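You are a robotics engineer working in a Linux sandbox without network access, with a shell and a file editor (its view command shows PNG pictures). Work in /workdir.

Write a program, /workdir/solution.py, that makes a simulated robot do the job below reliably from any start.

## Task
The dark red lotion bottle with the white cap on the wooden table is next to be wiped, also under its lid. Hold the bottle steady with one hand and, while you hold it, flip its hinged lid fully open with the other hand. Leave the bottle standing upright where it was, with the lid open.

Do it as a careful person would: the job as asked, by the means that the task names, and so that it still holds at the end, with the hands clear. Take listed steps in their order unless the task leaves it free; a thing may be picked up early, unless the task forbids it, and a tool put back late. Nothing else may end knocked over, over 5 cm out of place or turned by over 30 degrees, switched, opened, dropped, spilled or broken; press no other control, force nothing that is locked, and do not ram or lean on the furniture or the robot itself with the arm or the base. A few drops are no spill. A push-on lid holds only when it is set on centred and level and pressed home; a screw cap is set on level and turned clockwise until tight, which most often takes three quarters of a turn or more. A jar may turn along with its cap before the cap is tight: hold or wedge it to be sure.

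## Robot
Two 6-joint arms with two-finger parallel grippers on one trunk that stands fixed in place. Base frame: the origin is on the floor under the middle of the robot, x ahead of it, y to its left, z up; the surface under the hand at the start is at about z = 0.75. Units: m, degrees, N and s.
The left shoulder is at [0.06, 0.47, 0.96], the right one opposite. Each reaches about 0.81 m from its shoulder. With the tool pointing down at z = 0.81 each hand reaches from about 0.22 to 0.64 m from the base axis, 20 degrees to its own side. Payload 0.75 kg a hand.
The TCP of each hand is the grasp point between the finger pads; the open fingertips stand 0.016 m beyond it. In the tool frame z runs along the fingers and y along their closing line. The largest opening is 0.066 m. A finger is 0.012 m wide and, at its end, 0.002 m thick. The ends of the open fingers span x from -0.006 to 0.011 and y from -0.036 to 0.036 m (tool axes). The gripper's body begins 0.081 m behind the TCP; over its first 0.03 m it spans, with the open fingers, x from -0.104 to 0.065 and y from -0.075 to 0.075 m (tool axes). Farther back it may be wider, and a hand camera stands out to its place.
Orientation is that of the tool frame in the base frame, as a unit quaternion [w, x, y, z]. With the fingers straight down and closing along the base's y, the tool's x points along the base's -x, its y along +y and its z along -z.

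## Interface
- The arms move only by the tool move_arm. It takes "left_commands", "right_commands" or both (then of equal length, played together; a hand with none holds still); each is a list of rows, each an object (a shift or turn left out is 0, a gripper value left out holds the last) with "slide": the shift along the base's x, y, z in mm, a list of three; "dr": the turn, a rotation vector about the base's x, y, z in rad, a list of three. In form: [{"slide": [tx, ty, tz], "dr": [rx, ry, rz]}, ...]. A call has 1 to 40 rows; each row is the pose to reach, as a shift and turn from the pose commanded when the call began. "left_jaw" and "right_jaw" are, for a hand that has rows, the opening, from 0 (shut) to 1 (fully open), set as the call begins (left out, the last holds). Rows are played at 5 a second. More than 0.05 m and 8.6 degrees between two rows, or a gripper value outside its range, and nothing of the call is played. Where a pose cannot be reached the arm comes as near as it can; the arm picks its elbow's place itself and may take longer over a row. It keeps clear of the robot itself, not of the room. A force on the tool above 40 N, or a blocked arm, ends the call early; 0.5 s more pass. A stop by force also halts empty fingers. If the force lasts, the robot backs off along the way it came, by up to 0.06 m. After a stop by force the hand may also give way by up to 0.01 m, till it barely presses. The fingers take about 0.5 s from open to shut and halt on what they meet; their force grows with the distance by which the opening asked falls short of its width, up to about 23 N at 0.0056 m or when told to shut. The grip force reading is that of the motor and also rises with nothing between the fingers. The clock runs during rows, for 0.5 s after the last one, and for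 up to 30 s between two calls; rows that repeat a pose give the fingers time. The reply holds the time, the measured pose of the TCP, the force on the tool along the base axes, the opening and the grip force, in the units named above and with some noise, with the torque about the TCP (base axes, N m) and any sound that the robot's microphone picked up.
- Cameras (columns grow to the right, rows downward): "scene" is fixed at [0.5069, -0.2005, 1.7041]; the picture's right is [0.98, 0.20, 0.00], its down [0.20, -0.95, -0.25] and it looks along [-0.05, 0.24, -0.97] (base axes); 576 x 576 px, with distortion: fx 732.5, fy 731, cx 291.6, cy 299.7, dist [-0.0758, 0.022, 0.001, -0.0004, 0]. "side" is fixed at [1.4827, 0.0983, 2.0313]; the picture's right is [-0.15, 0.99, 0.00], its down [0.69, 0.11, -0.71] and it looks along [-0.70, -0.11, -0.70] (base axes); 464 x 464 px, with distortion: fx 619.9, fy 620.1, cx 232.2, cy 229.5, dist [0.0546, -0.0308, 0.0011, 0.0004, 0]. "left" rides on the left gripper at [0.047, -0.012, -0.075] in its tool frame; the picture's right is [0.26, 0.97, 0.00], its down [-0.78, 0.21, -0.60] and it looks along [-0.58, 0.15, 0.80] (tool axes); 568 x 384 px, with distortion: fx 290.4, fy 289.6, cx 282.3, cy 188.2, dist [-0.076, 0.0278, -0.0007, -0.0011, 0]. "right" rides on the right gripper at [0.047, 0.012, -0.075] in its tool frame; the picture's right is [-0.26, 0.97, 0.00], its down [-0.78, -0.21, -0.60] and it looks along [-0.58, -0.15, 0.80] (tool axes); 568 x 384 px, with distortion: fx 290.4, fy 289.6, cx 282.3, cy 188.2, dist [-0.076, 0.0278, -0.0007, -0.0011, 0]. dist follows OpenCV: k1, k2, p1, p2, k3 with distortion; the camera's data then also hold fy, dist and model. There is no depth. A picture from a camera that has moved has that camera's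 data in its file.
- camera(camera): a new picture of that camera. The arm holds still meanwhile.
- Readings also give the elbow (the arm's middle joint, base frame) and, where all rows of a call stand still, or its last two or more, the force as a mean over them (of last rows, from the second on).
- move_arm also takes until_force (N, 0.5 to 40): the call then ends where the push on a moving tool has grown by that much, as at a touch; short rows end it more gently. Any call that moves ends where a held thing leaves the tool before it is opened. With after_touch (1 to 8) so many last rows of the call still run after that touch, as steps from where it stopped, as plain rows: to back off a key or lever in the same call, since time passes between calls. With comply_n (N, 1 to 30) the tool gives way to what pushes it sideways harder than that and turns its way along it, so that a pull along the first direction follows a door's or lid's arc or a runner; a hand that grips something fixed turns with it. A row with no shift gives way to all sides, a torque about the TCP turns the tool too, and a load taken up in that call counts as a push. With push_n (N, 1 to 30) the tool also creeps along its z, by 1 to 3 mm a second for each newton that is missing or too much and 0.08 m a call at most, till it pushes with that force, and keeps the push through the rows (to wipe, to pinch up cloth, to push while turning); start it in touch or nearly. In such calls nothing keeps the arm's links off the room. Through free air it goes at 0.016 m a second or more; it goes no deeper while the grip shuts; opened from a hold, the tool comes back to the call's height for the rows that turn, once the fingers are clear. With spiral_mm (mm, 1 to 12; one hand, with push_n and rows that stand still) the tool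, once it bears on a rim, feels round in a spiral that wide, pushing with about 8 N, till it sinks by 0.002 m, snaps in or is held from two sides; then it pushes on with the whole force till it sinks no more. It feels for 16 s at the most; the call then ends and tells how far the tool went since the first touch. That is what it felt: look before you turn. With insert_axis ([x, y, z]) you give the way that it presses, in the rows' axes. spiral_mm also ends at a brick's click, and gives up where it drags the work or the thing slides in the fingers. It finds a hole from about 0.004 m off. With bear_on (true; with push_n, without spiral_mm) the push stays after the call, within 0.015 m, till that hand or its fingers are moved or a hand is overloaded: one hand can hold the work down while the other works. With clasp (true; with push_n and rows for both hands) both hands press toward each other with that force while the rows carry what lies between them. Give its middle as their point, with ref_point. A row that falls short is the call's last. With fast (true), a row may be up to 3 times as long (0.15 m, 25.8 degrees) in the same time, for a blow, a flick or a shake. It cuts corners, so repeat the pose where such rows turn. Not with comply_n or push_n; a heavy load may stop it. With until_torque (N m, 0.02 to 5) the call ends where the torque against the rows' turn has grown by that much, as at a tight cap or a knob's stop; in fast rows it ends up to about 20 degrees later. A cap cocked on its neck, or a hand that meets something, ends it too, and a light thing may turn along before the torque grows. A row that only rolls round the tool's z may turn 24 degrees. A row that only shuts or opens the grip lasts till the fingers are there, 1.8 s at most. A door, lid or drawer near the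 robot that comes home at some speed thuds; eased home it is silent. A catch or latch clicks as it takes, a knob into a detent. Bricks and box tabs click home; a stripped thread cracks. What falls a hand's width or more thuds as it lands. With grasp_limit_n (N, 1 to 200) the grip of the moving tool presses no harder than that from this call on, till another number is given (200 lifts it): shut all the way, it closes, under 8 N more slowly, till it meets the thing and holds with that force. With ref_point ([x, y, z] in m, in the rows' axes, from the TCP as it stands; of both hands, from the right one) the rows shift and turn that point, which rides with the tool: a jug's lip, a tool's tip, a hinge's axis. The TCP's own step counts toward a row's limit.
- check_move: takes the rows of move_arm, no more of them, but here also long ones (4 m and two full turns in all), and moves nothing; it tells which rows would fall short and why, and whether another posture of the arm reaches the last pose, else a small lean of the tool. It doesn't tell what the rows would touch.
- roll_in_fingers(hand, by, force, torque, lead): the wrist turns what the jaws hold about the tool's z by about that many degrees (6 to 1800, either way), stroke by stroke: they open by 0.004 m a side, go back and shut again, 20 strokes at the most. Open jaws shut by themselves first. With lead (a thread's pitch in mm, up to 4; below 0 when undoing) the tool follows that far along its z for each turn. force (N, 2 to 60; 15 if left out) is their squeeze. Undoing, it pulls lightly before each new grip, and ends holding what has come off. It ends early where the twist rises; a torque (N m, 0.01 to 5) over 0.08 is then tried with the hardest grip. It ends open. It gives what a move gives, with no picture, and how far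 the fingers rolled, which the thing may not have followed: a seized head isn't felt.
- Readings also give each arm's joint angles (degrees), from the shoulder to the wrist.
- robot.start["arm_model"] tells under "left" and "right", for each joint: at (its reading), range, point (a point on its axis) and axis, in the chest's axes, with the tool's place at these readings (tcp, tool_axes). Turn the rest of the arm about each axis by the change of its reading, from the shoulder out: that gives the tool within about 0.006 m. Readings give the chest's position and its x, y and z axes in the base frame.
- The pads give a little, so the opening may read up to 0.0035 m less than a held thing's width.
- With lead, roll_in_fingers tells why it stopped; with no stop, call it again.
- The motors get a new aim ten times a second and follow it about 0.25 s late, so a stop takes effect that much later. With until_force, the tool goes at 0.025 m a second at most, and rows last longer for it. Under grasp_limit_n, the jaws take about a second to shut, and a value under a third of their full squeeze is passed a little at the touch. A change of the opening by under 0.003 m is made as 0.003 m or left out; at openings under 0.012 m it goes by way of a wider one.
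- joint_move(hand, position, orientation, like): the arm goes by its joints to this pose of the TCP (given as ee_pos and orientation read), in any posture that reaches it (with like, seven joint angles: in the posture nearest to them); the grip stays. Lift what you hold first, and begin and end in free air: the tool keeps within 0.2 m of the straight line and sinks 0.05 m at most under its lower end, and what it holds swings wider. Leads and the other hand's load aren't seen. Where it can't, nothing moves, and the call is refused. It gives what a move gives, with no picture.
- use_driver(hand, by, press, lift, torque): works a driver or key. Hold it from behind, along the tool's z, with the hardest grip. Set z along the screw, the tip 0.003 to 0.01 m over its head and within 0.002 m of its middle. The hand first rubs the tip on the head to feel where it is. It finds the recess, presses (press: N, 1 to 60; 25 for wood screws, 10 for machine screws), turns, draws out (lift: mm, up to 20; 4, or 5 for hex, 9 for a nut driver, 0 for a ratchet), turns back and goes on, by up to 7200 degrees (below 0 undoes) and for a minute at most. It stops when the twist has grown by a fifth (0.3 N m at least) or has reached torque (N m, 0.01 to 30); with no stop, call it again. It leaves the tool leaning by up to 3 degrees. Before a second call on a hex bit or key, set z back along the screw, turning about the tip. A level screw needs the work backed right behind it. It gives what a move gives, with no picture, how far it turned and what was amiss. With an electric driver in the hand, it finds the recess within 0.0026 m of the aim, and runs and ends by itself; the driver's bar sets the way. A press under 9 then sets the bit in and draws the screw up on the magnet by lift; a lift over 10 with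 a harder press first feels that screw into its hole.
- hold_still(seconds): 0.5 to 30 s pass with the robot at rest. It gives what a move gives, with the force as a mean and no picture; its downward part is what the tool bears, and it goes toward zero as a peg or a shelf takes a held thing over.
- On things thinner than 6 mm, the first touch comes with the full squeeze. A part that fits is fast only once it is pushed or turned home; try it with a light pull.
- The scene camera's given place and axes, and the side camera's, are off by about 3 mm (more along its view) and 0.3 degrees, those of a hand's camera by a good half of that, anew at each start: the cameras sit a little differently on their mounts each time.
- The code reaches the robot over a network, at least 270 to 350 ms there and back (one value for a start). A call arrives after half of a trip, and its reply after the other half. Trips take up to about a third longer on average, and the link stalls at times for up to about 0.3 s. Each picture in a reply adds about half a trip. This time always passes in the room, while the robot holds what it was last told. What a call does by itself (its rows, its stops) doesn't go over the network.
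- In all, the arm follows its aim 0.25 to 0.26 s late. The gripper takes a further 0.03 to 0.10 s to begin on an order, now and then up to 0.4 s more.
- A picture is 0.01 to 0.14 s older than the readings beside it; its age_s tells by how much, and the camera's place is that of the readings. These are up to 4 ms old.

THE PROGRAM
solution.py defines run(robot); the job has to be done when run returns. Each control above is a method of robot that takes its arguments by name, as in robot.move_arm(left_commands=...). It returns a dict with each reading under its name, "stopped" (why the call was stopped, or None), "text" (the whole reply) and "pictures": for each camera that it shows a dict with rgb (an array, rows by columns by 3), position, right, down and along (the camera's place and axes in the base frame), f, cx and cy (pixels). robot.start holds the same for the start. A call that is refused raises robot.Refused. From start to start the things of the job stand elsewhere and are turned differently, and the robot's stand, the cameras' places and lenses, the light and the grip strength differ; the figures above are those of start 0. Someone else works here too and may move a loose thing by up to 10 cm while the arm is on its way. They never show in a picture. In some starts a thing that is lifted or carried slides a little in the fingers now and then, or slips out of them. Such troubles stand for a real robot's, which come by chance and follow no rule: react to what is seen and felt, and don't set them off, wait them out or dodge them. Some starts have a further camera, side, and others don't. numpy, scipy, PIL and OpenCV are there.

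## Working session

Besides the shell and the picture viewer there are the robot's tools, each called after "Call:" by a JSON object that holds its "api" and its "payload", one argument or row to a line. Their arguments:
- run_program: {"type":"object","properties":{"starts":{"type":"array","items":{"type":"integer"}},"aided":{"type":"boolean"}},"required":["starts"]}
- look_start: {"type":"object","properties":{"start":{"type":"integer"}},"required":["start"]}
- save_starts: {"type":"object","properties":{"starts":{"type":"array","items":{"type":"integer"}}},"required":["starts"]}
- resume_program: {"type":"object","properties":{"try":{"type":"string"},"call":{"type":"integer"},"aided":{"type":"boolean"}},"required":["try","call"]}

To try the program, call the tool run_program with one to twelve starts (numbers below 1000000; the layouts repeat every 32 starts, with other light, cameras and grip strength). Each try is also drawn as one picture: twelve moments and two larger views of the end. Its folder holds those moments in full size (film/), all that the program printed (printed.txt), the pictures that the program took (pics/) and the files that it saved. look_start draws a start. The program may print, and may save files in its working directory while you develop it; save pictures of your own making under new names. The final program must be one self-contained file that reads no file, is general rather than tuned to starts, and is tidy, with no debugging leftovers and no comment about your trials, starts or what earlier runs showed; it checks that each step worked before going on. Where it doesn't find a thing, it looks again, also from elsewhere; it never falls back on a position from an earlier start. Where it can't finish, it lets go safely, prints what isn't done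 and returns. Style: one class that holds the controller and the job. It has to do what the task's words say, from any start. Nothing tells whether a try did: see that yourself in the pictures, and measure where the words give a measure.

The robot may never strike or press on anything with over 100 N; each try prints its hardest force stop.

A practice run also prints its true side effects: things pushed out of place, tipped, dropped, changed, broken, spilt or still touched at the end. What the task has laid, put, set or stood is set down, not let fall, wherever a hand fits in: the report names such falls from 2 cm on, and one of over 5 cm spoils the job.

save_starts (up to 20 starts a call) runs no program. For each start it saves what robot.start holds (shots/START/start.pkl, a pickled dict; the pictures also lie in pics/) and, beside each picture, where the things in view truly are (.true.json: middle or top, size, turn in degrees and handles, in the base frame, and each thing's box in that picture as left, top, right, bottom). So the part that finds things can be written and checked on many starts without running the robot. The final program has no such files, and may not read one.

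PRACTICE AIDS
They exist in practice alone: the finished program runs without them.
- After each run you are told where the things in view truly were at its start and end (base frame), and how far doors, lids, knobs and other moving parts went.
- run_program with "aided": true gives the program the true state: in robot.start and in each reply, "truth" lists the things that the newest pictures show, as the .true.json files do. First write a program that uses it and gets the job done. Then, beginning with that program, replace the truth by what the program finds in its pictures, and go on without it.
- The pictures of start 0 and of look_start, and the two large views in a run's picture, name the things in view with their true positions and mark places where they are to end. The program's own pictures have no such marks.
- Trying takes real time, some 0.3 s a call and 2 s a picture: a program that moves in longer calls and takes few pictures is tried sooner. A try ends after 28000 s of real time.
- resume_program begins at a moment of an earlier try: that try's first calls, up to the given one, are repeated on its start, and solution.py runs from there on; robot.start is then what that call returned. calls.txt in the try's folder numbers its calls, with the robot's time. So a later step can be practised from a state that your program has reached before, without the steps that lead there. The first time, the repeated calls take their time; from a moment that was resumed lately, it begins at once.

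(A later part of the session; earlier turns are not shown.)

```bash
cd /workdir && cat src/p2a_above.py src/p2b_plan.py
```

```text
# ---------------------------------------------------------------- the bottle from above

def oval(depth, width, z, power=OVAL_POWER):
    """Points round a level oval, given in mm, and their outward normals."""
    points, normals = surface([[z, depth, width], [z + 1, depth, width]], power)
    return points[0], normals[0]


def lid_pose(bottle, angle):
    turn = rot([0, -np.radians(angle), 0])
    return compose(bottle, (HINGE - turn @ HINGE, turn))


def shade(view, points):
    """Log brightness of the picture at a [row, column, xyz] array of points."""
    return sample(view.log, project(view, points)).mean(2)


def match_top(view, rings, centre, span, grain, yaws):
    """Where level rings, lighter inside than outside, fit best within `span` of `centre`:
    up to five (score, position, yaw), the best first."""
    steps = np.arange(-span, span, grain)
    plane = centre + np.stack(np.broadcast_arrays(steps[None], steps[:, None], 0.0), -1)
    slopes = np.array(np.gradient(shade(view, plane), grain / MM))[::-1]
    slopes /= np.hypot(*slopes) + 0.04
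    half = int(0.02 / grain)
    scores = []
    for yaw in yaws:
        points, normals = (np.vstack(part) @ yawed(yaw).T for part in zip(*rings))
        kernels = np.zeros((2, 2 * half + 1, 2 * half + 1), np.float32)
        columns, rows = np.round(points[:, :2].T / grain).astype(int) + half
        np.add.at(kernels, (slice(None), rows, columns), -normals[:, :2].T / len(points))
        scores.append(sum(cv2.filter2D(slope, -1, kernel) for slope, kernel in zip(slopes, kernels)))
    score, turn = np.max(scores, 0), np.argmax(scores, 0)
    peaks = np.argwhere(score == cv2.dilate(score, np.ones((half, half), np.uint8)))
    return sorted(((float(score[r, c]), plane[r, c], yaws[turn[r, c]]) for r, c in peaks),
                  key=lambda item: -item[0])[:5]


def body_likeness(view, pose):
    """How well a bottle body's outline lies on edges (0..1), and how much of the body is red."""
    _, pixels, normals, is_seam = outline(view, BARE_BOTTLE, pose)
    if len(pixels) < 30:
        return 0.0, 0.0
    support = match_edges(view, pixels, normals, is_seam, 2)[1][~is_seam].mean()
    points = BARE_BOTTLE[0] @ pose[1].T + pose[0]
    facing = (unit(view.pose[0] - points) * (BARE_BOTTLE[1] @ pose[1].T)).sum(2).clip(0)
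    red, green, blue = np.moveaxis(sample(view.log, project(view, points)), 2, 0)
    return support, np.average((red > green + 0.25) & (blue > green - 0.3), weights=facing)


def sightings(view, centre, span):
    found = []
    for is_open, rings in ((False, SHUT_TOP), (True, OPEN_TOP)):
        level = TABLE_Z + SEAM_HEIGHT
        top = np.r_[centre[:2], level + rings[0][0][0, 2]]
        for _, position, yaw in match_top(view, rings, top, span, MM, np.arange(0, 180, 12)):
            score, position, yaw = match_top(view, rings, position, 0.024, MM / 3, yaw + np.arange(-12, 13, 2))[0]
            pose = np.r_[position[:2], level], yawed(yaw)
            found.append((score, *body_likeness(view, pose), is_open, pose))
    return found


def lid_rim_score(view, bottle, angle):
    """How much the opened lid's rim and plug show as light lines where this angle puts them."""
    position, axes = lid_pose(bottle, angle)
    points, normals = (np.vstack(part) for part in zip(*LID_LINES))
    across = np.array([-1.6, 0, 1.6])[:, None, None] * MM * normals
    inner, line, outer = shade(view, (points + across) @ axes.T + position)
    return np.tanh((line - (inner + outer) / 2) / 0.12).mean()


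SHUT_TOP = [oval(10.9, 16.4, 9.3)]
MOUTH = oval(8.3, 8.3, 0.5, 2)
OPEN_TOP = [oval(11.75, 17.3, 0.5), (MOUTH[0], -MOUTH[1])]
LID_LINES = [oval(11.2, 16.8, 0), oval(7.6, 7.6, 1, 2)]


def tab_contrast(view, bottle):
    """How much the place of the thumb tab differs in colour from the lid's rim on both sides."""
    from_above = view.pose[0][2] > bottle[0][2]
    section = ([(13.3, 3.3), (13.8, 3.3), (14.3, 3.3)] if from_above
               else [(13.9, 0.7), (14.6, 0.7), (14.9, 1.3)])
    along = [[-10.6, -9.6, -8.6], [-5.6, -4.5, -3.4], [3.4, 4.5, 5.6], [8.6, 9.6, 10.6]]
    points = np.array([[(x - 0.0042 * abs(y) ** OVAL_POWER, y, z) for y in part for x, z in section]
                       for part in along]) * MM
    colours = np.exp(sample(view.log, project(view, points @ bottle[1].T + bottle[0]))).mean(1)
    return float(np.linalg.norm([-0.5, 0.5, 0.5, -0.5] @ colours) / colours.mean())


# ---------------------------------------------------------------- who holds and who opens, and how

def upright(pose):
    return pose[0], yawed(heading(pose[1][:, 0]))


def grip_pose(bottle, way, height):
    """A hand round the bottle, pointing `way` degrees from the tab's direction."""
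    return compose(upright(bottle), (UP * height, tool_axes(way, 10)))


def tip_pose(bottle, slant, x, z, pitch=4):
    """The opener, `slant` degrees off facing the tab, with its shut tips' top edge at x, z (mm)."""
    axes = tool_axes(180 + slant, pitch)
    x = x + TIP_Y[1] * abs(np.sin(np.radians(slant)))
    return compose(upright(bottle), (np.array([x, 0, z]) * MM - axes @ TIP, axes))


def strain(arm, poses, reserve, longest=LONGEST_STRETCH):
    """How hard the poses are for an arm that has to keep `reserve` degrees at its shoulder:
    nothing well within its reach, infinite beyond it."""
    room = np.inf
    for position, axes in poses:
        pose = position - arm.shift, axes
        if stretch(arm.chain, pose) > longest:
            return np.inf
        q = nearest(arm.chain, pose, np.zeros(6)) - arm.offsets
        room = min(room, np.abs(arm.chain.limits.T - q).min() - reserve)
    return np.inf if room < 0 else (max(0.0, 7 - room) / 7) ** 2


def grip_strain(arm, bottle, way, height, reserve):
    grip = grip_pose(bottle, way, height)
    return strain(arm, [grip], reserve) + strain(arm, [backed(grip, LOOK_BACK)], 1)


def openings(arms, place):
    """The ways to hold and open a bottle that stands at `place`."""
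    for holder, opener, side in (("left", "right", 1), ("right", "left", -1)):
        for way, slants in ((90 * side, range(0, 46, 5)), (0, range(0, -46, -5))):
            holding = grip_strain(arms[holder], place, way, HOLD_GRIP, 7) + 0.2 * (way == 0)
            for slant in side * np.array(slants) if holding < np.inf else ():
                hook, end = (tip_pose(place, slant, *SWEEP[k]) for k in (0, -1))
                cost = (holding + (slant / 35) ** 2 + strain(arms[opener], [end], 6)
                        + strain(arms[opener], [hook], 6, LONGEST_PULL))
                if cost < np.inf:
                    yield SimpleNamespace(cost=cost, holder=holder, opener=opener, way=way,
                                          slant=slant, place=place, mover=None)


def carries(arms, bottle, place):
    """The ways to stand the bottle at `place`: cost, hand and way."""
    for hand in HANDS:
        for way in (0, 90, -90, 180):
            cost = sum(grip_strain(arms[hand], pose, way, CARRY_GRIP, 3) for pose in (bottle, place))
            if cost < np.inf:
                yield cost + 0.2 * (way % 180 == 0), hand, way


def work_places(bottle):
    """Where the bottle could stand while it is opened, each with the bother of getting it there."""
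    inward = EASY_SPOT - bottle[0][:2]
    distance = np.linalg.norm(inward)
    for shift in np.r_[np.arange(0, distance, 0.03), distance]:
        for turn in range(-90, 91, 10):
            bother = 0.7 * bool(shift or turn) + shift / 0.12 + abs(turn) / 90
            position = bottle[0] + np.r_[inward, 0] * shift / max(distance, MM)
            yield bother, (position, yawed(turn) @ bottle[1])


def plan_opening(arms, bottle):
    """The easiest way to get the lid open, or None if the bottle is out of reach."""
    best = SimpleNamespace(cost=np.inf)
    for bother, place in sorted(work_places(bottle), key=lambda item: item[0]):
        if bother >= best.cost:
            break
        moves = list(carries(arms, bottle, place)) if bother else []
        for plan in openings(arms, place) if moves or not bother else ():
            if moves:
                extra, plan.mover = min((cost + 0.6 * ((hand, way) != (plan.holder, plan.way)),
                                         (hand, way)) for cost, hand, way in moves)
                plan.cost += bother + extra
            best = min(best, plan, key=lambda item: item.cost)
    return best if best.cost < np.inf else None
```

```bash
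cd /workdir && cat src/p3_control.py
```

```text
# ---------------------------------------------------------------- the controller and the job

class Setback(Exception):
    """A step did not work out."""


class LidOpener:
    """Moves the arms by their true poses, keeps track of the bottle, and does the job."""

    def __init__(self, robot):
        self.robot = robot
        self.reading = robot.start
        self.arms = {}
        for index, hand in enumerate(HANDS):
            self.arms[hand] = SimpleNamespace(
                chain=arm_chain(robot.start, hand), offsets=np.zeros(6), shift=np.zeros(3),
                mount=np.zeros(3), bias=np.zeros(6), friction=FRICTION.copy(), command=None,
                way=None,
                states=slice(6 + 9 * index, 15 + 9 * index))
        self.bottle = None
        self.shape = SHUT_BOTTLE
        arm_doubt = np.r_[np.radians([1.0, 0.8, 0.8, 3.0, 2.5, 2.5]), [10 * MM] * 3]
        self.doubt = np.diag(np.r_[np.zeros(6), arm_doubt, arm_doubt] ** 2)

    # ------------------------------------------------------------ readings

    def call(self, control, **arguments):
        reply = getattr(self.robot, control)(**arguments)
        if "left_ee_pos" in reply:
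            self.reading = reply
        return reply

    def read_pose(self, hand):
        w, x, y, z = self.reading[hand + "_orientation"]
        return np.array(self.reading[hand + "_ee_pos"]), Rotation.from_quat([x, y, z, w]).as_matrix()

    def joints(self, hand):
        """The joint readings, made finer by the read tool pose."""
        q = np.array(self.reading[hand + "_joint angles"])[JOINTS]
        fine = nearest(self.arms[hand].chain, self.read_pose(hand), q)
        return fine if fine is not None and np.abs(fine - q).max() < 1.0 else q

    def true_pose(self, hand):
        arm = self.arms[hand]
        position, axes = forward(arm.chain, self.joints(hand) + arm.offsets)[0]
        return position + arm.shift, axes

    def joints_for(self, hand, pose, like):
        """The joint readings at which the tool truly has this pose."""
        arm = self.arms[hand]
        q = nearest(arm.chain, (pose[0] - arm.shift, pose[1]), like + arm.offsets)
        if q is None:
            raise Setback(f"the {hand} arm cannot reach far enough")
        return q - arm.offsets

    # ------------------------------------------------------------ motion

    def command_for(self, hand, q, direction):
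        """The pose to command so that joints moving in `direction` get to `q`."""
        arm = self.arms[hand]
        aim = q - sag(arm.chain, q) - arm.bias + arm.friction * direction
        return forward(arm.chain, aim)[0]

    def play(self, commands, **jaws):
        """Send lists of command poses, by hand; gaps too wide for one row are bridged."""
        origins = {hand: self.arms[hand].command for hand in commands}
        rows = {hand: [pose for a, b in zip([origins[hand]] + poses, poses)
                       for pose in between(a, b, 0.045, 8.0)] for hand, poses in commands.items()}
        length = max(map(len, rows.values()))
        for first in range(0, length, 40):
            arguments = {}
            for hand, poses in rows.items():
                part = (poses + poses[-1:] * length)[first:min(first + 40, length)]
                gaps = [pose_gap(self.arms[hand].command, pose) for pose in part]
                arguments[hand + "_commands"] = [
                    {"slide": (gap[:3] / MM).tolist(), "dr": gap[3:].tolist()} for gap in gaps]
                self.arms[hand].command = part[-1]
            stopped = self.call("move_arm", **arguments, **jaws)["stopped"]
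            if stopped:
                for hand, arm in self.arms.items():
                    arm.command = self.read_pose(hand)
                raise Setback(f"a move was stopped: {stopped}")

    def set_jaws(self, hand, opening):
        self.play({hand: [self.arms[hand].command] * 6}, **{hand + "_jaw": float(opening)})

    def press(self, loads, driving=1.0):
        """Make hands push with a force (N) at a point while their joints stay at given angles.

        Only the `driving` joints are pushed across their friction; in the others it helps to
        bear the load and so stays out of the force reading."""
        commands = {}
        for hand, (q, point, force) in loads.items():
            arm = self.arms[hand]
            _, points, axes = forward(arm.chain, q + arm.offsets)
            lead = GIVE * (np.cross(axes, point - arm.shift - points) @ force)
            goal = self.command_for(hand, q + lead, driving * np.clip(lead / FRICTION, -1, 1))
            ramp = between(arm.command, goal, 0.012)
            commands[hand] = ramp + [goal] * 3
        self.play(commands)

    def swing(self, hand, pose):
        """Go to a true pose by the joints; this also fixes what the commanded pose is."""
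        q = self.joints_for(hand, pose, np.zeros(6))
        position, axes = command = self.command_for(hand, q, 0)
        x, y, z, w = Rotation.from_matrix(axes).as_quat().tolist()
        self.call("joint_move", hand=hand, position=position.tolist(), orientation=[w, x, y, z],
                  like=np.insert(q, 2, 0).tolist())
        self.arms[hand].command = command

    def follow(self, hand, poses, learn=True):
        """Lead the tool through true poses, pushing each joint across its dead band."""
        arm = self.arms[hand]
        q = self.joints(hand)
        direction, commands = np.zeros(6), []
        for pose in poses:
            goal = self.joints_for(hand, pose, q)
            pace = np.clip((goal - q) / (0.1 * FRICTION), -1, 1)
            direction = np.clip(direction * (np.abs(pace) < 1) + pace, -1, 1)
            q = goal
            commands.append(self.command_for(hand, q, direction))
        commands += commands[-1:] * 2 + [self.command_for(hand, q, 0.3 * direction)]
        self.play({hand: commands})
        if learn:
            error = self.joints(hand) - q
            slid = (np.abs(direction) > 0.99) & (np.abs(error) < 1.0)
            arm.bias += 0.35 * error * slid
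            arm.friction = np.clip(arm.friction - 0.35 * error * direction * slid,
                                   0.5 * FRICTION, 2 * FRICTION)

    def glide(self, hand, *stations, step=0.015, learn=True):
        """Go in straight lines through true poses."""
        legs = zip((self.true_pose(hand),) + stations, stations)
        self.follow(hand, [pose for a, b in legs for pose in between(a, b, step)], learn)

    def miss(self, hand, pose):
        return np.linalg.norm(self.true_pose(hand)[0] - pose[0])

    def settle(self, hand, pose, step=0.015):
        for _ in range(4):
            self.glide(hand, pose, step=step)
            if self.miss(hand, pose) < 1.5 * MM:
                return
        if self.miss(hand, pose) > 4 * MM:
            raise Setback(f"the {hand} hand does not get to its place")

    # ------------------------------------------------------------ seeing

    def picture(self, camera):
        return self.call("camera", camera=camera)["pictures"][camera]

    def calibrate_camera(self, hand, picture):
        """Find where the hand's camera sits by where it shows the open fingers."""
        view = make_view(picture)
        view.pose = compose(invert(self.read_pose(hand)), view.pose)
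        shift, fit = finger_shift(view, self.reading[hand + "_width"])
        self.arms[hand].mount = view.pose[0] - shift, view.pose[1]
        return fit

    def hand_view(self, hand, picture):
        view, tool = make_view(picture), self.true_pose(hand)
        view.pose = compose(tool, self.arms[hand].mount)
        mask_fingers(view, tool, self.reading[hand + "_width"])
        return view

    def observe(self, hand, shape=SHUT_BOTTLE, picture=None):
        """Fit the bottle in the hand's camera, and correct the arm and the bottle by it."""
        arm = self.arms[hand]
        view = self.hand_view(hand, picture or self.picture(hand))
        _, points, axes = forward(arm.chain, self.joints(hand) + arm.offsets)
        seen_by = np.zeros((6, len(self.doubt)))
        seen_by[:, :6] = np.eye(6)
        seen_by[:, arm.states] = -np.hstack([
            np.hstack([np.cross(axes, self.bottle[0] - points), axes]).T, np.eye(6)[:, :3]])
        self.doubt[arm.states, arm.states] += np.diag(np.r_[[0.001] * 6, [0.7 * MM] * 3] ** 2)
        spread = seen_by @ self.doubt @ seen_by.T + np.diag(np.r_[[0.2 * MM] * 3, [0.004] * 3] ** 2)
        distance = np.linalg.norm(self.bottle[0] - view.pose[0])
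        reach = 3.5 * np.sqrt(np.linalg.eigvalsh(spread[:3, :3])[-1]) * view.lens[0, 0] / distance
        starts = [self.bottle] + search_outline(view, shape, self.bottle, int(np.clip(reach, 15, 130)))
        fit, pose, narrowed = max((fit_outline(view, shape, start, self.bottle, spread)
                                   for start in starts), key=lambda result: result[0])
        self.seen = view, pose, fit, pose_gap(self.bottle, pose); self.prior = self.bottle, spread
        if fit < 0.45:
            return False
        gain = self.doubt @ seen_by.T @ np.linalg.inv(spread)
        change = gain @ pose_gap(self.bottle, pose)
        self.doubt -= gain @ (spread - narrowed) @ gain.T
        self.bottle = self.bottle[0] + change[:3], rot(change[3:6]) @ self.bottle[1]
        for other in self.arms.values():
            other.offsets += np.degrees(change[other.states][:6])
            other.shift += change[other.states][6:]
        return True

    def unsettle_bottle(self, slide, lift, tilt, turn):
        """Allow for the bottle having moved by about so much (m, m, deg, deg)."""
        self.doubt[:6, :6] += np.diag(np.r_[slide, slide, lift, np.radians([tilt, tilt, turn])] ** 2)
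```

```bash
cd /workdir && cat src/p4_job.py dev/devkit.py dev/x4.py dev/mk.sh dev/o.sh dev/sum.sh
```

```text
    # ------------------------------------------------------------ holding

    def park(self, hand):
        side = 1 if hand == "left" else -1
        self.swing(hand, (np.array([0.3, 0.3 * side, 1.1]), tool_axes(-30 * side, 80)))
        self.arms[hand].way = None

    def come_down(self, hand, pose):
        """Bring a parked hand down to `pose` from above."""
        self.swing(hand, backed(pose, up=1.04 - pose[0][2]))
        self.glide(hand, pose, step=0.02)

    def relax(self, *hands):
        self.play({hand: [self.command_for(hand, self.joints(hand), 0)] * 3 for hand in hands})

    def withdraw(self, hand):
        away = backed(self.true_pose(hand), 0.08)
        self.glide(hand, away, backed(away, 0.02, 1.04 - away[0][2]), learn=False)
        self.park(hand)

    def require_sight(self, hand):
        if not self.observe(hand, self.shape):
            raise Setback(f"the {hand} camera does not show the bottle where it should be")

    def take_hold(self, hand, way, height):
        """Close the hand round the standing bottle, in place of any hold there is."""
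        for other in HANDS:
            if self.arms[other].way is not None:
                self.let_go(other)
                if (other, self.arms[other].way) != (hand, way):
                    self.withdraw(other)
        if self.arms[hand].way is None:
            self.come_down(hand, backed(grip_pose(self.bottle, way, height), LOOK_BACK))
            self.require_sight(hand)
            self.glide(hand, backed(grip_pose(self.bottle, way, height), 0.07), step=0.01)
            self.require_sight(hand)
            self.glide(hand, backed(grip_pose(self.bottle, way, height), 0.045), step=0.01)
        self.arms[hand].way = way
        self.require_sight(hand)
        self.settle(hand, grip_pose(self.bottle, way, height), step=0.008)
        self.set_jaws(hand, 0)
        self.unsettle_bottle(2 * MM, 0.5 * MM, 1, 3)
        self.stand(hand)
        self.require_sight(hand)
        self.mark('grip', hand)

    def stand(self, hand):
        """Keep the held bottle lightly pressed on the table."""
        self.press({hand: (self.joints(hand), self.bottle[0], -3 * UP)})

    def carry(self, hand, way, place):
        """Lift the bottle just off the table and stand it at `place`."""
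        self.take_hold(hand, way, CARRY_GRIP)
        hold = compose(invert(upright(self.bottle)), self.true_pose(hand))
        there = compose(place, hold)
        self.glide(hand, backed(self.true_pose(hand), up=6 * MM), backed(there, up=6 * MM), there,
                   step=0.006, learn=False)
        self.stand(hand)
        position, axes = upright(compose(self.true_pose(hand), invert(hold)))
        self.bottle = np.r_[position[:2], self.bottle[0][2]], axes
        self.unsettle_bottle(3 * MM, 0.3 * MM, 0.3, 3)
        self.doubt[self.arms[hand].states, self.arms[hand].states] += np.diag(np.r_[[0.01] * 6, [2 * MM] * 3] ** 2)
        self.mark('carried', hand)

    def let_go(self, hand):
        self.relax(hand)
        self.set_jaws(hand, 1)
        self.bottle = upright(self.bottle)
        self.unsettle_bottle(3 * MM, 0.5 * MM, 0.3, 3)
        self.glide(hand, backed(self.true_pose(hand), 0.045), step=0.008, learn=False)

    # ------------------------------------------------------------ opening

    def tip(self, hand):
        """The top edge of the shut fingertips in the bottle's frame, in mm."""
        position, axes = compose(invert(upright(self.bottle)), self.true_pose(hand))
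        return (position + axes @ TIP) / MM

    def unlatch(self, plan):
        """Hook the fingertips under the tab and lift ever harder while the holder bears down."""
        holder, opener = plan.holder, plan.opener
        outside, under, hooked = (tip_pose(self.bottle, plan.slant, x, z)
                                  for x, z in ((18, -6), (7, -6), (7, 1)))
        self.settle(opener, outside, step=0.008)
        waists = {holder: self.joints(holder)[0],
                  opener: self.joints_for(opener, hooked, self.joints(opener))[0]}
        self.glide(opener, under, hooked, step=0.003, learn=False)
        height = self.true_pose(holder)[0][2]
        tab = self.bottle[0] + 0.013 * self.bottle[1][:, 0]
        for force in np.arange(6, 46, 3.0):
            anchors = {hand: np.r_[waist, self.joints(hand)[1:]] for hand, waist in waists.items()}
            self.press({opener: (anchors[opener], tab, force * UP),
                        holder: (anchors[holder], self.bottle[0], -min(force + 5, 40) * UP)},
                       WRIST_DRIVES)
            self.note(plan, force)
            if self.tip(opener)[2] > 10 or abs(self.true_pose(holder)[0][2] - height) > 10 * MM:
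                break
        self.stand(holder)

    def tip_over(self, plan):
        """Follow the unlatched lid round its hinge and lay it against its stop."""
        clear = tip_pose(self.bottle, plan.slant, 26, self.tip(plan.opener)[2])
        self.glide(plan.opener, clear, tip_pose(self.bottle, plan.slant, 26, 4), step=0.01, learn=False)
        for station in (SWEEP[:6], SWEEP[6:], [(-34, 36, 15)]):
            self.glide(plan.opener, *[tip_pose(self.bottle, plan.slant, *s) for s in station], step=0.006, learn=False)
            self.note(plan, 'sweep')
        self.glide(plan.opener, tip_pose(self.bottle, plan.slant, 30, 36, 10), learn=False)

    def open_lid(self, plan):
        hand = plan.opener
        self.come_down(hand, backed(tip_pose(self.bottle, plan.slant, 12, 2), 0.10))
        self.require_sight(hand)
        self.glide(hand, backed(tip_pose(self.bottle, plan.slant, 12, 2), 0.05), step=0.01)
        self.require_sight(hand)
        self.set_jaws(hand, 0)
        self.unlatch(plan)
        self.shape = BARE_BOTTLE
        self.picture(plan.holder); self.picture('scene'); self.picture(hand)
        self.tip_over(plan)
        self.glide(hand, backed(tip_pose(self.bottle, plan.slant, 12, 12), 0.05))
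        self.set_jaws(hand, 1)
        self.picture(hand); self.picture(plan.holder); self.picture('scene')
        self.withdraw(hand)


import pickle
np.set_printoptions(precision=1,suppress=True,linewidth=170,floatmode='fixed',sign=' ')
def draw_fit(view,shape,pose,sc=2,r=100,flip=True):
    _,uv,n,seam=outline(view,shape,pose)
    c=project(view,pose[0]+pose[1]@[0,0,-.008]); s=-sc if flip else sc
    A=np.float32([[s,0,r*sc-c[0]*s],[0,s,r*sc-c[1]*s]])
    im=cv2.warpAffine((255*(view.rgb[:,:,::-1]/255)**.7).astype(np.uint8),A,(int(2*r*sc),)*2,flags=cv2.INTER_CUBIC)
    for q,k in zip((uv@A[:,:2].T+A[:,2])[::2],seam[::2]): cv2.circle(im,tuple(int(round(x*4)) for x in q),3,(255,255,0) if k else (0,255,0),-1,cv2.LINE_AA,2)
    return im
class Dev(LidOpener):
    def __init__(s,robot):
        s.log=[('start',{},robot.start)]; s.out=open('out.txt','w'); s.truth={}; s.views={}; s.take(robot.start); super().__init__(robot)
    def take(s,r):
        for x in r.get('truth') or []: s.truth[x['name']]=x
    def p(s,*a): print(len(s.log)-1,*a,file=s.out,flush=True)
    def call(s,control,**kw):
        r=super().call(control,**kw); s.log.append((control,kw,r)); s.take(r)
        if control=='camera' and s.bottle is not None and kw['camera'] in HANDS:
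            v=s.hand_view(kw['camera'],r['pictures'][kw['camera']]); s.views[len(s.log)-1]=dict(cam=v.pose,tool=s.true_pose(kw['camera']),width=s.reading[kw['camera']+'_width'],bottle=s.bottle)
        if r.get('stopped'): s.p('STOPPED',control,r['stopped'])
        return r
    def save(s): pickle.dump(s.log,open('log.pkl','wb')); pickle.dump(s.views,open('views.pkl','wb'))
    def tb(s):
        b=s.truth['dark red bottle']; l=s.truth.get("dark red bottle's flip lid",{}); return f"c={b['centre']} y={b['yaw']:.0f} t={b['tilt']} lid={l.get('now')}"
    def truth_bottle(s):
        b=s.truth['dark red bottle']; return np.array([*b['centre'][:2],TABLE_Z+SEAM_HEIGHT]),yawed(b['yaw']-90)
    def rel(s,h,pt=(0,0,0)):
        P=compose(invert(s.bottle),s.true_pose(h)); return (P[0]+P[1]@np.array(pt))/MM
    def note(s,plan,*a):
        h,H=plan.opener,plan.holder; r=s.reading; (s.picture(H) if a[0]=='sweep' else 0); s.p(*a,'tip',s.tip(h),r.get(h+'_mean force',r[h+'_ft_force']),'lead %.0f'%(np.linalg.norm(s.arms[h].command[0]-s.read_pose(h)[0])/MM),'holder',s.rel(H),r.get(H+'_mean force',r[H+'_ft_force']),r[H+'_width'],s.tb())
    def mark(s,what,h): r=s.reading; s.p(what,h,r[h+'_width'],r[h+'_grasp_force'],s.rel(h),'est',s.bottle[0]/MM,'%.0f'%(heading(s.bottle[1][:,0])+90))
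    def follow(s,h,poses,*a):
        super().follow(h,poses,*a); r=s.reading; g=pose_gap(poses[-1],s.true_pose(h))
        s.p(' move',h[0],len(poses),'t',r['t'],'err',s.bottle[1].T@g[:3]/MM if s.bottle else g[:3]/MM,'F',r[h+'_ft_force'],'w',r[h+'_width'],r[h+'_grasp_force'])
    def observe(s,h,shape=SHUT_BOTTLE,**kw):
        ok=super().observe(h,shape,**kw); v,pose,fit,gap=s.seen; a=s.arms[h]; s.views[len(s.log)-1].update(spread=s.prior[1],pose=pose,fit=fit)
        s.p('observe',h[0],ok,'%.2f'%fit,'gap',gap[:3]/MM,np.degrees(gap[3:]),'off',a.offsets,a.shift/MM,'|',s.tb() if s.truth else '')
        cv2.imwrite(f'fit_{len(s.log)-1:03d}.png',draw_fit(v,shape,pose)); return ok

def run(robot):
    s=Dev(robot)
    try:
        st=robot.start; s.bottle=home=s.truth_bottle(); s.unsettle_bottle(.002,.001,.1,1)
        for a in HANDS: s.calibrate_camera(a,st['pictures'][a]); s.park(a)
        s.picture('scene')
        plan=plan_opening(s.arms,s.bottle); s.p('plan',plan.holder,plan.way,plan.slant,plan.mover)
        H=plan.holder
        if plan.mover: s.carry(*plan.mover,plan.place)
        s.take_hold(H,plan.way,HOLD_GRIP)
        s.open_lid(plan)
        if plan.mover: s.carry(*plan.mover,home); H=plan.mover[0]
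        s.let_go(H); s.picture(H); s.withdraw(H); s.picture('scene'); s.p('end',s.tb())
    except Setback as e: s.p('SETBACK',e)
    finally: s.save()
#!/bin/sh
cd /workdir; cat $(LC_ALL=C ls src/p*.py) dev/devkit.py "$@" > solution.py; python3 -c "import solution"
#!/bin/sh
# o.sh pattern width : show logs of the last run batch
cd /workdir; b=$(ls -d runs/* | tail -1 | cut -d_ -f1)
for d in ${b}_*; do echo "== $d"; grep -v '  move ' $d/out.txt | grep -E "${1:-.}" | sed 's/  */ /g; s/\[ /[/g' | cut -c1-${2:-200}; done
#!/bin/sh
cd /workdir; b=$(ls -d runs/* | tail -1 | cut -d_ -f1)
for d in ${b}_*; do echo "== ${d#*_} $(grep plan $d/out.txt | cut -d' ' -f3- | tr '\n' ';') g $(grep ' grip ' $d/out.txt | awk '{printf "%s ",$5}') fits $(grep observe $d/out.txt | awk '{printf "%s ",$5}')"; grep -E '^[0-9]+ [0-9.]+ tip' $d/out.txt | tail -2 | head -1| sed 's/  */ /g; s/\[ /[/g; s/\[[^]]*,[^]]*\] lead [0-9]* //; s/\[[^]]*,[^]]*\] 0\.0/0.0/' | cut -c1-175;  grep -E 'STOP|SETB' $d/out.txt | cut -c1-150; done
```

```bash
cd /workdir && cat dev/sc.py; for f in dev/sc7.py dev/sc8.py dev/sc9.py dev/pl.py dev/montage.py; do echo "#### $f"; cat $f; done; ls runs | tail -30 | tr '\n' ' '; ls
```

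```text
import sys,pickle,json,glob,os; sys.path.insert(0,'/workdir'); sys.path.insert(0,'/workdir/dev'); os.chdir('/workdir')
from solution import *
from montage import *
def shot(n):
    st=pickle.load(open(f'/workdir/shots/{n}/start.pkl','rb'))
    tr=json.load(open(f'/workdir/shots/{n}/pics/000_scene.true.json')); tr=tr if isinstance(tr,list) else tr['things']
    b=[t for t in tr if t['name']=='dark red bottle']
    return st,(np.array([*b[0]['centre'][:2],.907]),yawed(b[0]['yaw']-90)) if b else None
def run_scenes(pat='runs/01*'):
    for run in sorted(glob.glob(pat)):
        if not os.path.exists(run+'/log.pkl'): continue
        log=pickle.load(open(run+'/log.pkl','rb')); truth={}
        for i,(c,kw,r) in enumerate(log):
            for x in r.get('truth') or []: truth[x['name']]=x
            if c=='camera' and kw['camera']=='scene' and 'dark red bottle' in truth:
                b=truth['dark red bottle']
                yield run,i,len(log),r['pictures']['scene'],(np.array([*b['centre'][:2],.907]),yawed(b['yaw']-90)),truth.get("dark red bottle's flip lid",{}).get('now')
def crop(pic,B,r=45,sc=4):
    v=make_view(pic); c=project(v,B[0]-[0,0,.03]); A=np.float32([[sc,0,(r-c[0])*sc],[0,sc,(r-c[1])*sc]])
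    im=cv2.warpAffine(v.rgb[:,:,::-1],A,(2*r*sc,)*2,flags=cv2.INTER_CUBIC); return im,v,A
if __name__=='__main__':
    ims=[]
    for run,i,n,pic,B,lid in run_scenes('runs/012*'):
        if i==3 or i==n-1: ims.append(label(crop(pic,B,40,3)[0],f'{run[-7:]} t{heading(B[1][:,0]):.0f} lid{lid}'))
    for n in (6,7,8,9,10,11,12,13):
        st,B=shot(n); ims.append(label(crop(st['pictures']['scene'],B,40,3)[0],f'{n} t{heading(B[1][:,0]):.0f}'))
    cv2.imwrite('v/a.png',grid(ims,6))
#### dev/sc7.py
from hv import *
res=pickle.load(open('v/sight.pkl','rb'))
data={f's{n}':shot(n)[0]['pictures']['scene'] for n in range(40)}; data.update({run[5:]+':%d'%i:pic for run,i,n,pic,B,lid in run_scenes('runs/01[23]*')})
out=[]
for name,B,lid,f in res:
    good=[x for x in f if np.linalg.norm(x[4][0]-B[0])<.013 and not x[3]]
    if lid>20: continue
    pose=max(good,key=lambda x:x[0])[4]; v=make_view(data[name])
    if pose[1][:,0]@B[1][:,0]<0: pose=pose[0],yawed(180)@pose[1]
    e=pose[1].T@unit(v.pose[0]-pose[0]); out.append((tab_contrast(v,pose),tab_contrast(v,(pose[0],yawed(180)@pose[1])),e[0],name[-9:]))
for o in sorted(out,key=lambda o:o[0]-o[1])[:20]: print('%.2f %.2f e%.2f %s;'%o,end=' ')
print()
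F=[];K=[]
for d in hand_views():
    if hasattr(d,'pose') and d.lid<5:
        e=d.pose[1].T@(d.view.pose[0]-d.pose[0]); az=heading(e)
        if abs(az)<60: F.append(tab_contrast(d.view,d.pose))
        if abs(az)>120: K.append(tab_contrast(d.view,(d.pose[0],d.pose[1]@yawed(180))))
np.set_printoptions(precision=2); print(np.sort(F)); print(np.sort(K))
#### dev/sc8.py
from hv import *
res=pickle.load(open('v/sight.pkl','rb'))
data={f's{n}':shot(n)[0]['pictures']['scene'] for n in range(40)}; data.update({run[5:]+':%d'%i:pic for run,i,n,pic,B,lid in run_scenes('runs/01[23]*')})
D=[]
for name,B,lid,f in res:
    good=[x for x in f if np.linalg.norm(x[4][0]-B[0])<.013 and not x[3]]
    if lid>20: continue
    pose=max(good,key=lambda x:x[0])[4]; v=make_view(data[name])
    if pose[1][:,0]@B[1][:,0]<0: pose=pose[0],yawed(180)@pose[1]
    D.append((name,v,pose))
if __name__=='__main__':
  ims=[]
  for name,v,B in D:
    if name in('013_start43:3','s10','s29','s13','013_start48:3','s28','s24','s17','s16','s12','s18','s7'):
        gx,gy=np.meshgrid(np.arange(-24,24,.2),np.arange(-20,20,.2))
        P=np.stack([gx,gy,0*gx+3.3],-1)*MM@B[1].T+B[0]; im=sample(v.rgb,project(v,P))[:,:,::-1].copy()
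        im=np.clip(im*(220/np.percentile(im,98)),0,255).astype(np.uint8)
        for s in(-1,1):
            for x,y in((11.8,-7),(14.8,-7),(14.8,7),(11.8,7)): cv2.circle(im,(int((s*x+24)*5),int((y+20)*5)),1,(0,255,0),-1)
        e=B[1].T@unit(v.pose[0]-B[0]); ims.append(label(im,f'{name[-9:]} e{e[0]:.2f},{e[1]:.2f}'))
  cv2.imwrite('v/a.png',grid(ims,6))
#### dev/sc9.py
from sc8 import *
def tc(view,bottle,xs,curve,mode,flank,par):
    e=bottle[1].T@unit(view.pose[0]-bottle[0]); sh=max(0,-e[0]/e[2]*6-1.0)*par
    along=np.array([-flank[::-1],[-5.6,-4.5,-3.4],[3.4,4.5,5.6],flank])
    pts=np.array([[(x+sh-curve*11.8*(1-(1-(abs(y)/17.4)**2.47)**(1/2.47)),y,3.3) for y in part for x in xs] for part in along])*MM
    c=np.exp(sample(view.log,project(view,pts@bottle[1].T+bottle[0]))).mean(1); c=c/c.mean()
    a,b=c[1]-c[0],c[2]-c[3]
    if mode==0: return np.sqrt(max(a@b,0))
    if mode==1: return np.linalg.norm(a+b)/2
    if mode==2: return np.linalg.norm(a+b)/2-.25*np.linalg.norm(a-b)
    if mode==3: w=np.array([1,1,0]); return ((a+b)@w)/2
R=[]
for xs in ((12.9,13.5,14.1),(13.3,13.8,14.3),(13.8,14.4)):
  for curve in (1,1.4):
    for mode in (0,1,2,3):
      for flank in (np.array([8.2,8.8,9.4]),np.array([8.6,9.6,10.6])):
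        for par in (0,.5):
          d=np.array([tc(v,B,xs,curve,mode,flank,par)-tc(v,(B[0],yawed(180)@B[1]),xs,curve,mode,flank,par) for _,v,B in D])
          R.append(((d<=0).sum(),-np.sort(d)[:6].mean()/np.median(d),xs,curve,mode,flank[0],par,np.sort(d)[:5].round(3),[D[i][0] for i in np.argsort(d)[:3]]))
np.set_printoptions(precision=3)
for r in sorted(R,key=lambda r:r[:2])[:8]: print(*r)
#### dev/pl.py
import sys,pickle,json,time; sys.path.insert(0,'.')
from solution import *
for n in range(32):
    st=pickle.load(open(f'shots/{n}/start.pkl','rb')); ch={h:arm_chain(st,h) for h in HANDS}
    tr=json.load(open(f'shots/{n}/pics/000_scene.true.json')); tr=tr if isinstance(tr,list) else tr['things']
    b=[t for t in tr if t['name']=='dark red bottle'][0]
    B=np.array([*b['centre'][:2],.907]),yawed(b['yaw']-90); t0=time.time(); p=plan_opening({h:SimpleNamespace(chain=ch[h],shift=0,offsets=0) for h in HANDS},B)
    if p is None: print(n,'NONE'); continue
    t=heading(B[1][:,0]); t2=heading(p.place[1][:,0])
    print(n,b['centre'][:2],'t %4.0f'%t,p.holder,'way',p.way,'slant',p.slant,p.mover,'turn %.0f shift %.0f'%(wrap(t2-t),np.linalg.norm(p.place[0]-B[0])/MM),'az %.0f %.0f'%(wrap(t2+p.way),wrap(t2+180+p.slant)),'str %.3f %.3f %.3f'%(stretch(ch[p.holder],grip_pose(p.place,p.way,HOLD_GRIP)),stretch(ch[p.opener],tip_pose(p.place,p.slant,*SWEEP[0])),stretch(ch[p.opener],tip_pose(p.place,p.slant,*SWEEP[-1]))),'cost %.2f'%p.cost,'%.1fs'%(time.time()-t0))
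#### dev/montage.py
import numpy as np, cv2, json, sys
def grid(ims, cols):
    h=max(i.shape[0] for i in ims); w=max(i.shape[1] for i in ims)
    rows=(len(ims)+cols-1)//cols
    out=np.zeros((rows*h,cols*w,3),np.uint8)
    for k,i in enumerate(ims):
        r,c=divmod(k,cols); out[r*h:r*h+i.shape[0],c*w:c*w+i.shape[1]]=i
    return out
def label(im,t):
    im=im.copy(); cv2.putText(im,str(t),(3,14),cv2.FONT_HERSHEY_SIMPLEX,0.5,(0,0,0),3); cv2.putText(im,str(t),(3,14),cv2.FONT_HERSHEY_SIMPLEX,0.5,(255,255,255),1); return im
009_start22 009_start23 010_start23 010_start28 010_start30 010_start4 011_start23 011_start28 011_start30 011_start4 012_start0 012_start1 012_start2 012_start23 012_start3 012_start30 012_start4 012_start5 013_start37 013_start38 013_start39 013_start40 013_start41 013_start42 013_start43 013_start44 013_start46 013_start47 013_start48 013_start49 dev
pics
runs
shots
solution.py
src
start0
v
```

View /workdir/start0/pics/000_scene.png

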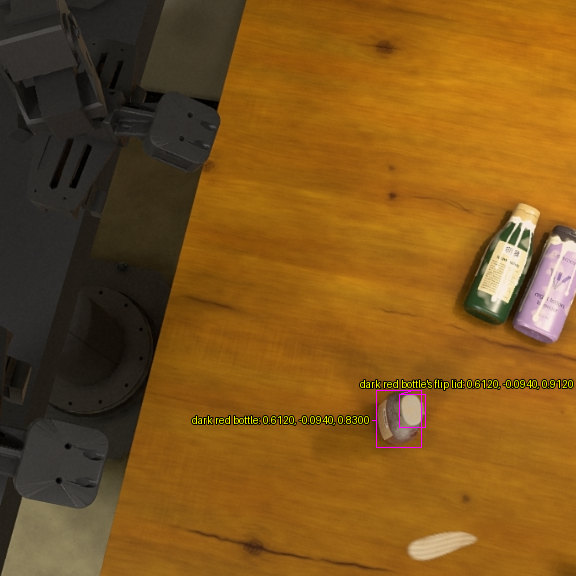

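```bash
cd /workdir && grep -v '  move ' runs/013_start47/out.txt | sed 's/  */ /g; s/\[ /[/g' | cut -c1-210; cat dev/hv.py; python3 dev/pl.py | cut -c1-120
```

```text
3 plan right -90 0 None
6 observe r True 0.79 gap [-21.7 19.7 4.3] [0.8 -0.3 1.7] off [-1.1 0.0 -0.0 1.2 0.9 -1.0] [9.3 -6.5 0.1] | c=[0.571, -0.008, 0.83] y=-134 t=0 lid=-0.0
8 observe r True 0.79 gap [1.1 0.3 0.3] [-0.3 -0.3 -0.4] off [-0.7 0.0 -0.2 1.8 1.1 -1.0] [9.2 -8.7 -0.6] | c=[0.571, -0.008, 0.83] y=-134 t=0 lid=-0.0
10 observe r True 0.76 gap [0.5 -0.1 -0.4] [-0.3 -0.4 0.0] off [-0.5 -0.1 -0.2 2.3 1.4 -1.1] [8.8 -9.1 -0.9] | c=[0.571, -0.008, 0.83] y=-134 t=0 lid=-0.0
16 observe r True 0.66 gap [-1.0 0.1 -0.2] [-0.4 -0.4 -1.3] off [-0.5 -0.1 -0.2 2.2 1.4 -1.1] [9.2 -9.4 -1.1] | c=[0.57, -0.008, 0.83] y=-134 t=1 lid=-0.0
16 grip right 0.0333 21.0 [0.3 -0.5 -34.2] est [569.9 -7.6 907.0] 224
19 observe l True 0.79 gap [-6.0 0.7 11.0] [-3.5 1.8 1.2] off [-0.4 0.2 -0.0 -1.4 1.1 -2.9] [7.1 -0.3 -2.7] | c=[0.57, -0.008, 0.83] y=-134 t=0 lid=-0.0
21 observe l True 0.79 gap [1.1 -0.1 -0.5] [-0.4 -0.6 0.3] off [-0.2 0.1 -0.1 -1.0 1.9 -3.1] [6.4 0.4 0.1] | c=[0.57, -0.008, 0.83] y=-134 t=0 lid=-0.0
26 6.0 tip [8.6 -0.8 -2.9] [1.13, -1.1, -2.75] lead 27 holder [-2.7 0.3 -34.3] [-1.12, -2.36, 3.53] 0.0329 c=[0.571, -0.01, 0.83] y=-134 t=0 lid=-0.0
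27 9.0 tip [8.3 -0.6 0.1] [1.3, -2.44, -4.0] lead 31 holder [-2.9 0.3 -34.3] [-0.06, -0.99, 5.91] 0.0329 c=[0.571, -0.01, 0.83] y=-134 t=0 lid=0.0
28 12.0 tip [8.4 -0.5 0.3] [-0.12, -1.02, -7.6] lead 42 holder [-2.9 0.3 -34.3] [3.17, 1.29, 7.69] 0.0329 c=[0.571, -0.01, 0.83] y=-134 t=0 lid=0.2
29 15.0 tip [8.4 -0.5 0.5] [3.39, -3.97, -10.45] lead 50 holder [-2.8 0.4 -34.3] [-3.02, -4.08, 12.07] 0.0329 c=[0.571, -0.01, 0.83] y=-134 t=0 lid=0.2
30 18.0 tip [8.5 -0.7 0.9] [-0.16, -0.78, -12.44] lead 58 holder [-2.4 0.3 -34.0] [-0.89, -2.68, 14.21] 0.0329 c=[0.57, -0.009, 0.83] y=-134 t=1 lid=0.3
31 21.0 tip [8.5 -1.0 1.4] [1.42, -2.28, -15.39] lead 66 holder [-2.1 0.3 -33.9] [4.43, 2.28, 16.96] 0.0333 c=[0.57, -0.009, 0.831] y=-134 t=2 lid=0.4
32 24.0 tip [8.4 -1.5 2.4] [1.52, -3.14, -17.65] lead 74 holder [-1.3 0.2 -33.9] [2.7, 1.23, 19.39] 0.0333 c=[0.568, -0.008, 0.831] y=-133 t=3 lid=0.5
33 27.0 tip [8.4 -2.5 3.7] [0.75, -2.25, -20.37] lead 82 holder [0.9 0.7 -35.8] [1.7, -0.07, 21.7] 0.0339 c=[0.564, -0.008, 0.832] y=-130 t=8 lid=0.5
34 30.0 tip [8.4 -2.3 3.8] [-0.21, -1.29, -23.3] lead 91 holder [0.7 0.8 -36.6] [2.9, -0.5, 24.53] 0.0339 c=[0.563, -0.008, 0.832] y=-130 t=8 lid=0.6
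35 33.0 tip [8.2 -2.2 4.1] [-1.79, 0.09, -26.06] lead 99 holder [0.5 0.9 -37.2] [4.24, 1.26, 26.9] 0.0339 c=[0.563, -0.008, 0.832] y=-131 t=8 lid=1.2
36 36.0 tip [2.9 -8.0 76.0] [3.76, -3.36, -9.95] lead 38 holder [6.5 1.7 -40.0] [4.26, 4.46, 28.46] 0.0353 c=[0.559, -0.006, 0.832] y=-131 t=5 lid=150.0
43 sweep tip [-23.8 -0.4 23.2] [-0.9, 1.6, 0.9] lead 21 holder [5.1 4.6 -51.7] [0.0, -0.2, -0.2] 0.0343 c=[0.556, -0.012, 0.831] y=-132 t=5 lid=150.0
45 sweep tip [-38.8 -0.5 18.5] [-6.8, 7.4, -0.3] lead 17 holder [5.1 4.6 -51.8] [1.4, -1.4, -0.6] 0.0343 c=[0.556, -0.012, 0.831] y=-132 t=5 lid=150.0
47 sweep tip [-33.2 0.7 32.5] [5.5, -4.5, -4.7] lead 31 holder [5.4 4.7 -51.8] [1.6, 0.6, -0.9] 0.0343 c=[0.555, -0.012, 0.831] y=-132 t=5 lid=150.0
62 end c=[0.551, -0.006, 0.83] y=-132 t=0 lid=150.0
from sc import *
def hand_views(pat='runs/013*'):
    for run in sorted(glob.glob(pat)):
        if not os.path.exists(run+'/views.pkl'): continue
        log=pickle.load(open(run+'/log.pkl','rb')); V=pickle.load(open(run+'/views.pkl','rb')); truth={}
        for i,(c,kw,r) in enumerate(log):
            for x in r.get('truth') or []: truth[x['name']]=x
            if i in V:
                d=SimpleNamespace(**V[i]); v=make_view(r['pictures'][kw['camera']]); v.pose=d.cam; mask_fingers(v,d.tool,d.width)
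                d.view=v; d.name=f'{run[5:]}:{i}'; d.lid=truth.get("dark red bottle's flip lid",{}).get('now'); yield d
0 [0.612, -0.094] t   19 right way 0 slant 15 ('right', 0) turn 60 shift 90 az 79 -86 str 0.509 0.546 0.569 cost 2.72 0.
1 [0.491, 0.064] t  -77 left way 0 slant -10 None turn 0 shift 0 az -77 93 str 0.445 0.540 0.564 cost 0.28 0.0s
2 [0.495, 0.068] t   32 right way 0 slant 10 ('right', 0) turn 30 shift 0 az 62 -108 str 0.503 0.543 0.537 cost 1.51 0.2
3 [0.476, -0.046] t  -75 left way 0 slant 0 None turn 0 shift 0 az -75 105 str 0.492 0.517 0.528 cost 0.20 0.0s
4 [0.563, -0.085] t -135 left way 90 slant 0 None turn 0 shift 0 az -45 45 str 0.555 0.405 0.464 cost 0.46 0.0s
5 [0.522, 0.131] t  -94 left way 90 slant 0 ('left', 90) turn -20 shift 30 az -24 66 str 0.404 0.510 0.567 cost 1.18 0.1
6 [0.467, 0.087] t -103 left way 90 slant 0 None turn 0 shift 0 az -13 77 str 0.405 0.485 0.536 cost 0.00 0.0s
7 [0.615, -0.072] t   72 right way 0 slant 10 ('right', 0) turn 10 shift 90 az 82 -88 str 0.519 0.542 0.567 cost 2.04 0.
8 [0.569, 0.035] t   61 right way 0 slant 35 None turn 0 shift 0 az 61 -84 str 0.534 0.537 0.535 cost 1.20 0.1s
9 [0.55, -0.018] t  161 right way -90 slant 0 None turn 0 shift 0 az 71 -19 str 0.505 0.493 0.542 cost 0.00 0.0s
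10 [0.482, 0.112] t -169 left way 90 slant 15 None turn 0 shift 0 az -79 26 str 0.422 0.529 0.566 cost 0.18 0.0s
11 [0.488, 0.011] t   56 right way 0 slant 20 None turn 0 shift 0 az 56 -104 str 0.453 0.545 0.540 cost 0.53 0.0s
12 [0.542, 0.086] t  161 right way -90 slant 0 None turn 0 shift 0 az 71 -19 str 0.561 0.405 0.458 cost 0.77 0.0s
13 [0.515, -0.031] t -128 left way 90 slant 0 None turn 0 shift 0 az -38 52 str 0.487 0.404 0.463 cost 0.00 0.0s
14 [0.525, -0.04] t  -34 left way 0 slant -10 ('left', 0) turn -40 shift 0 az -74 96 str 0.524 0.532 0.541 cost 1.63 0.2
15 [0.571, -0.008] t  136 right way -90 slant 0 None turn 0 shift 0 az 46 -44 str 0.495 0.468 0.528 cost 0.00 0.0s
16 [0.541, 0.015] t  -61 left way 0 slant -30 None turn 0 shift 0 az -61 89 str 0.481 0.550 0.552 cost 0.95 0.0s
17 [0.464, 0.093] t  -62 left way 0 slant -25 None turn 0 shift 0 az -62 93 str 0.376 0.539 0.554 cost 0.71 0.0s
18 [0.507, -0.001] t   38 right way 0 slant 5 ('right', 0) turn 40 shift 0 az 78 -97 str 0.494 0.535 0.553 cost 1.56 0.1
19 [0.537, -0.009] t  -24 left way 0 slant -15 ('left', 0) turn -50 shift 0 az -74 91 str 0.515 0.538 0.551 cost 1.84 0.
20 [0.525, -0.031] t  -76 left way 0 slant -5 None turn 0 shift 0 az -76 99 str 0.522 0.546 0.557 cost 0.22 0.0s
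21 [0.507, 0.074] t -101 left way 90 slant 0 None turn 0 shift 0 az -11 79 str 0.442 0.512 0.559 cost 0.00 0.0s
22 [0.518, 0.045] t  -45 left way 0 slant -5 ('left', 0) turn -40 shift 0 az -85 90 str 0.499 0.540 0.569 cost 1.58 0.2s
23 [0.545, 0.014] t  -10 left way 0 slant -10 ('left', 0) turn -70 shift 0 az -80 90 str 0.524 0.550 0.571 cost 2.02 0.2
24 [0.54, 0.055] t  172 left way 90 slant 20 None turn 0 shift 0 az -98 12 str 0.555 0.545 0.569 cost 0.82 0.0s
25 [0.528, 0.085] t  -55 left way 0 slant -10 ('left', 0) turn -40 shift 0 az -95 75 str 0.523 0.527 0.571 cost 1.67 0.2
26 [0.463, 0.093] t -174 left way 90 slant 10 None turn 0 shift 0 az -84 16 str 0.426 0.533 0.562 cost 0.08 0.0s
27 [0.526, -0.017] t   55 right way 0 slant 35 None turn 0 shift 0 az 55 -90 str 0.461 0.543 0.540 cost 1.20 0.1s
28 [0.547, 0.101] t  -62 left way 90 slant 0 ('left', 90) turn -50 shift 30 az -22 68 str 0.438 0.508 0.562 cost 1.74 0.
29 [0.492, -0.069] t  102 right way -90 slant 0 None turn 0 shift 0 az 12 -78 str 0.436 0.495 0.543 cost 0.00 0.0s
30 [0.615, -0.088] t    7 right way 0 slant 10 ('right', 0) turn 80 shift 90 az 87 -83 str 0.533 0.533 0.564 cost 2.82 0
31 [0.61, -0.096] t   93 right way -90 slant 0 ('right', -90) turn 20 shift 60 az 23 -67 str 0.470 0.519 0.572 cost 1.49
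```

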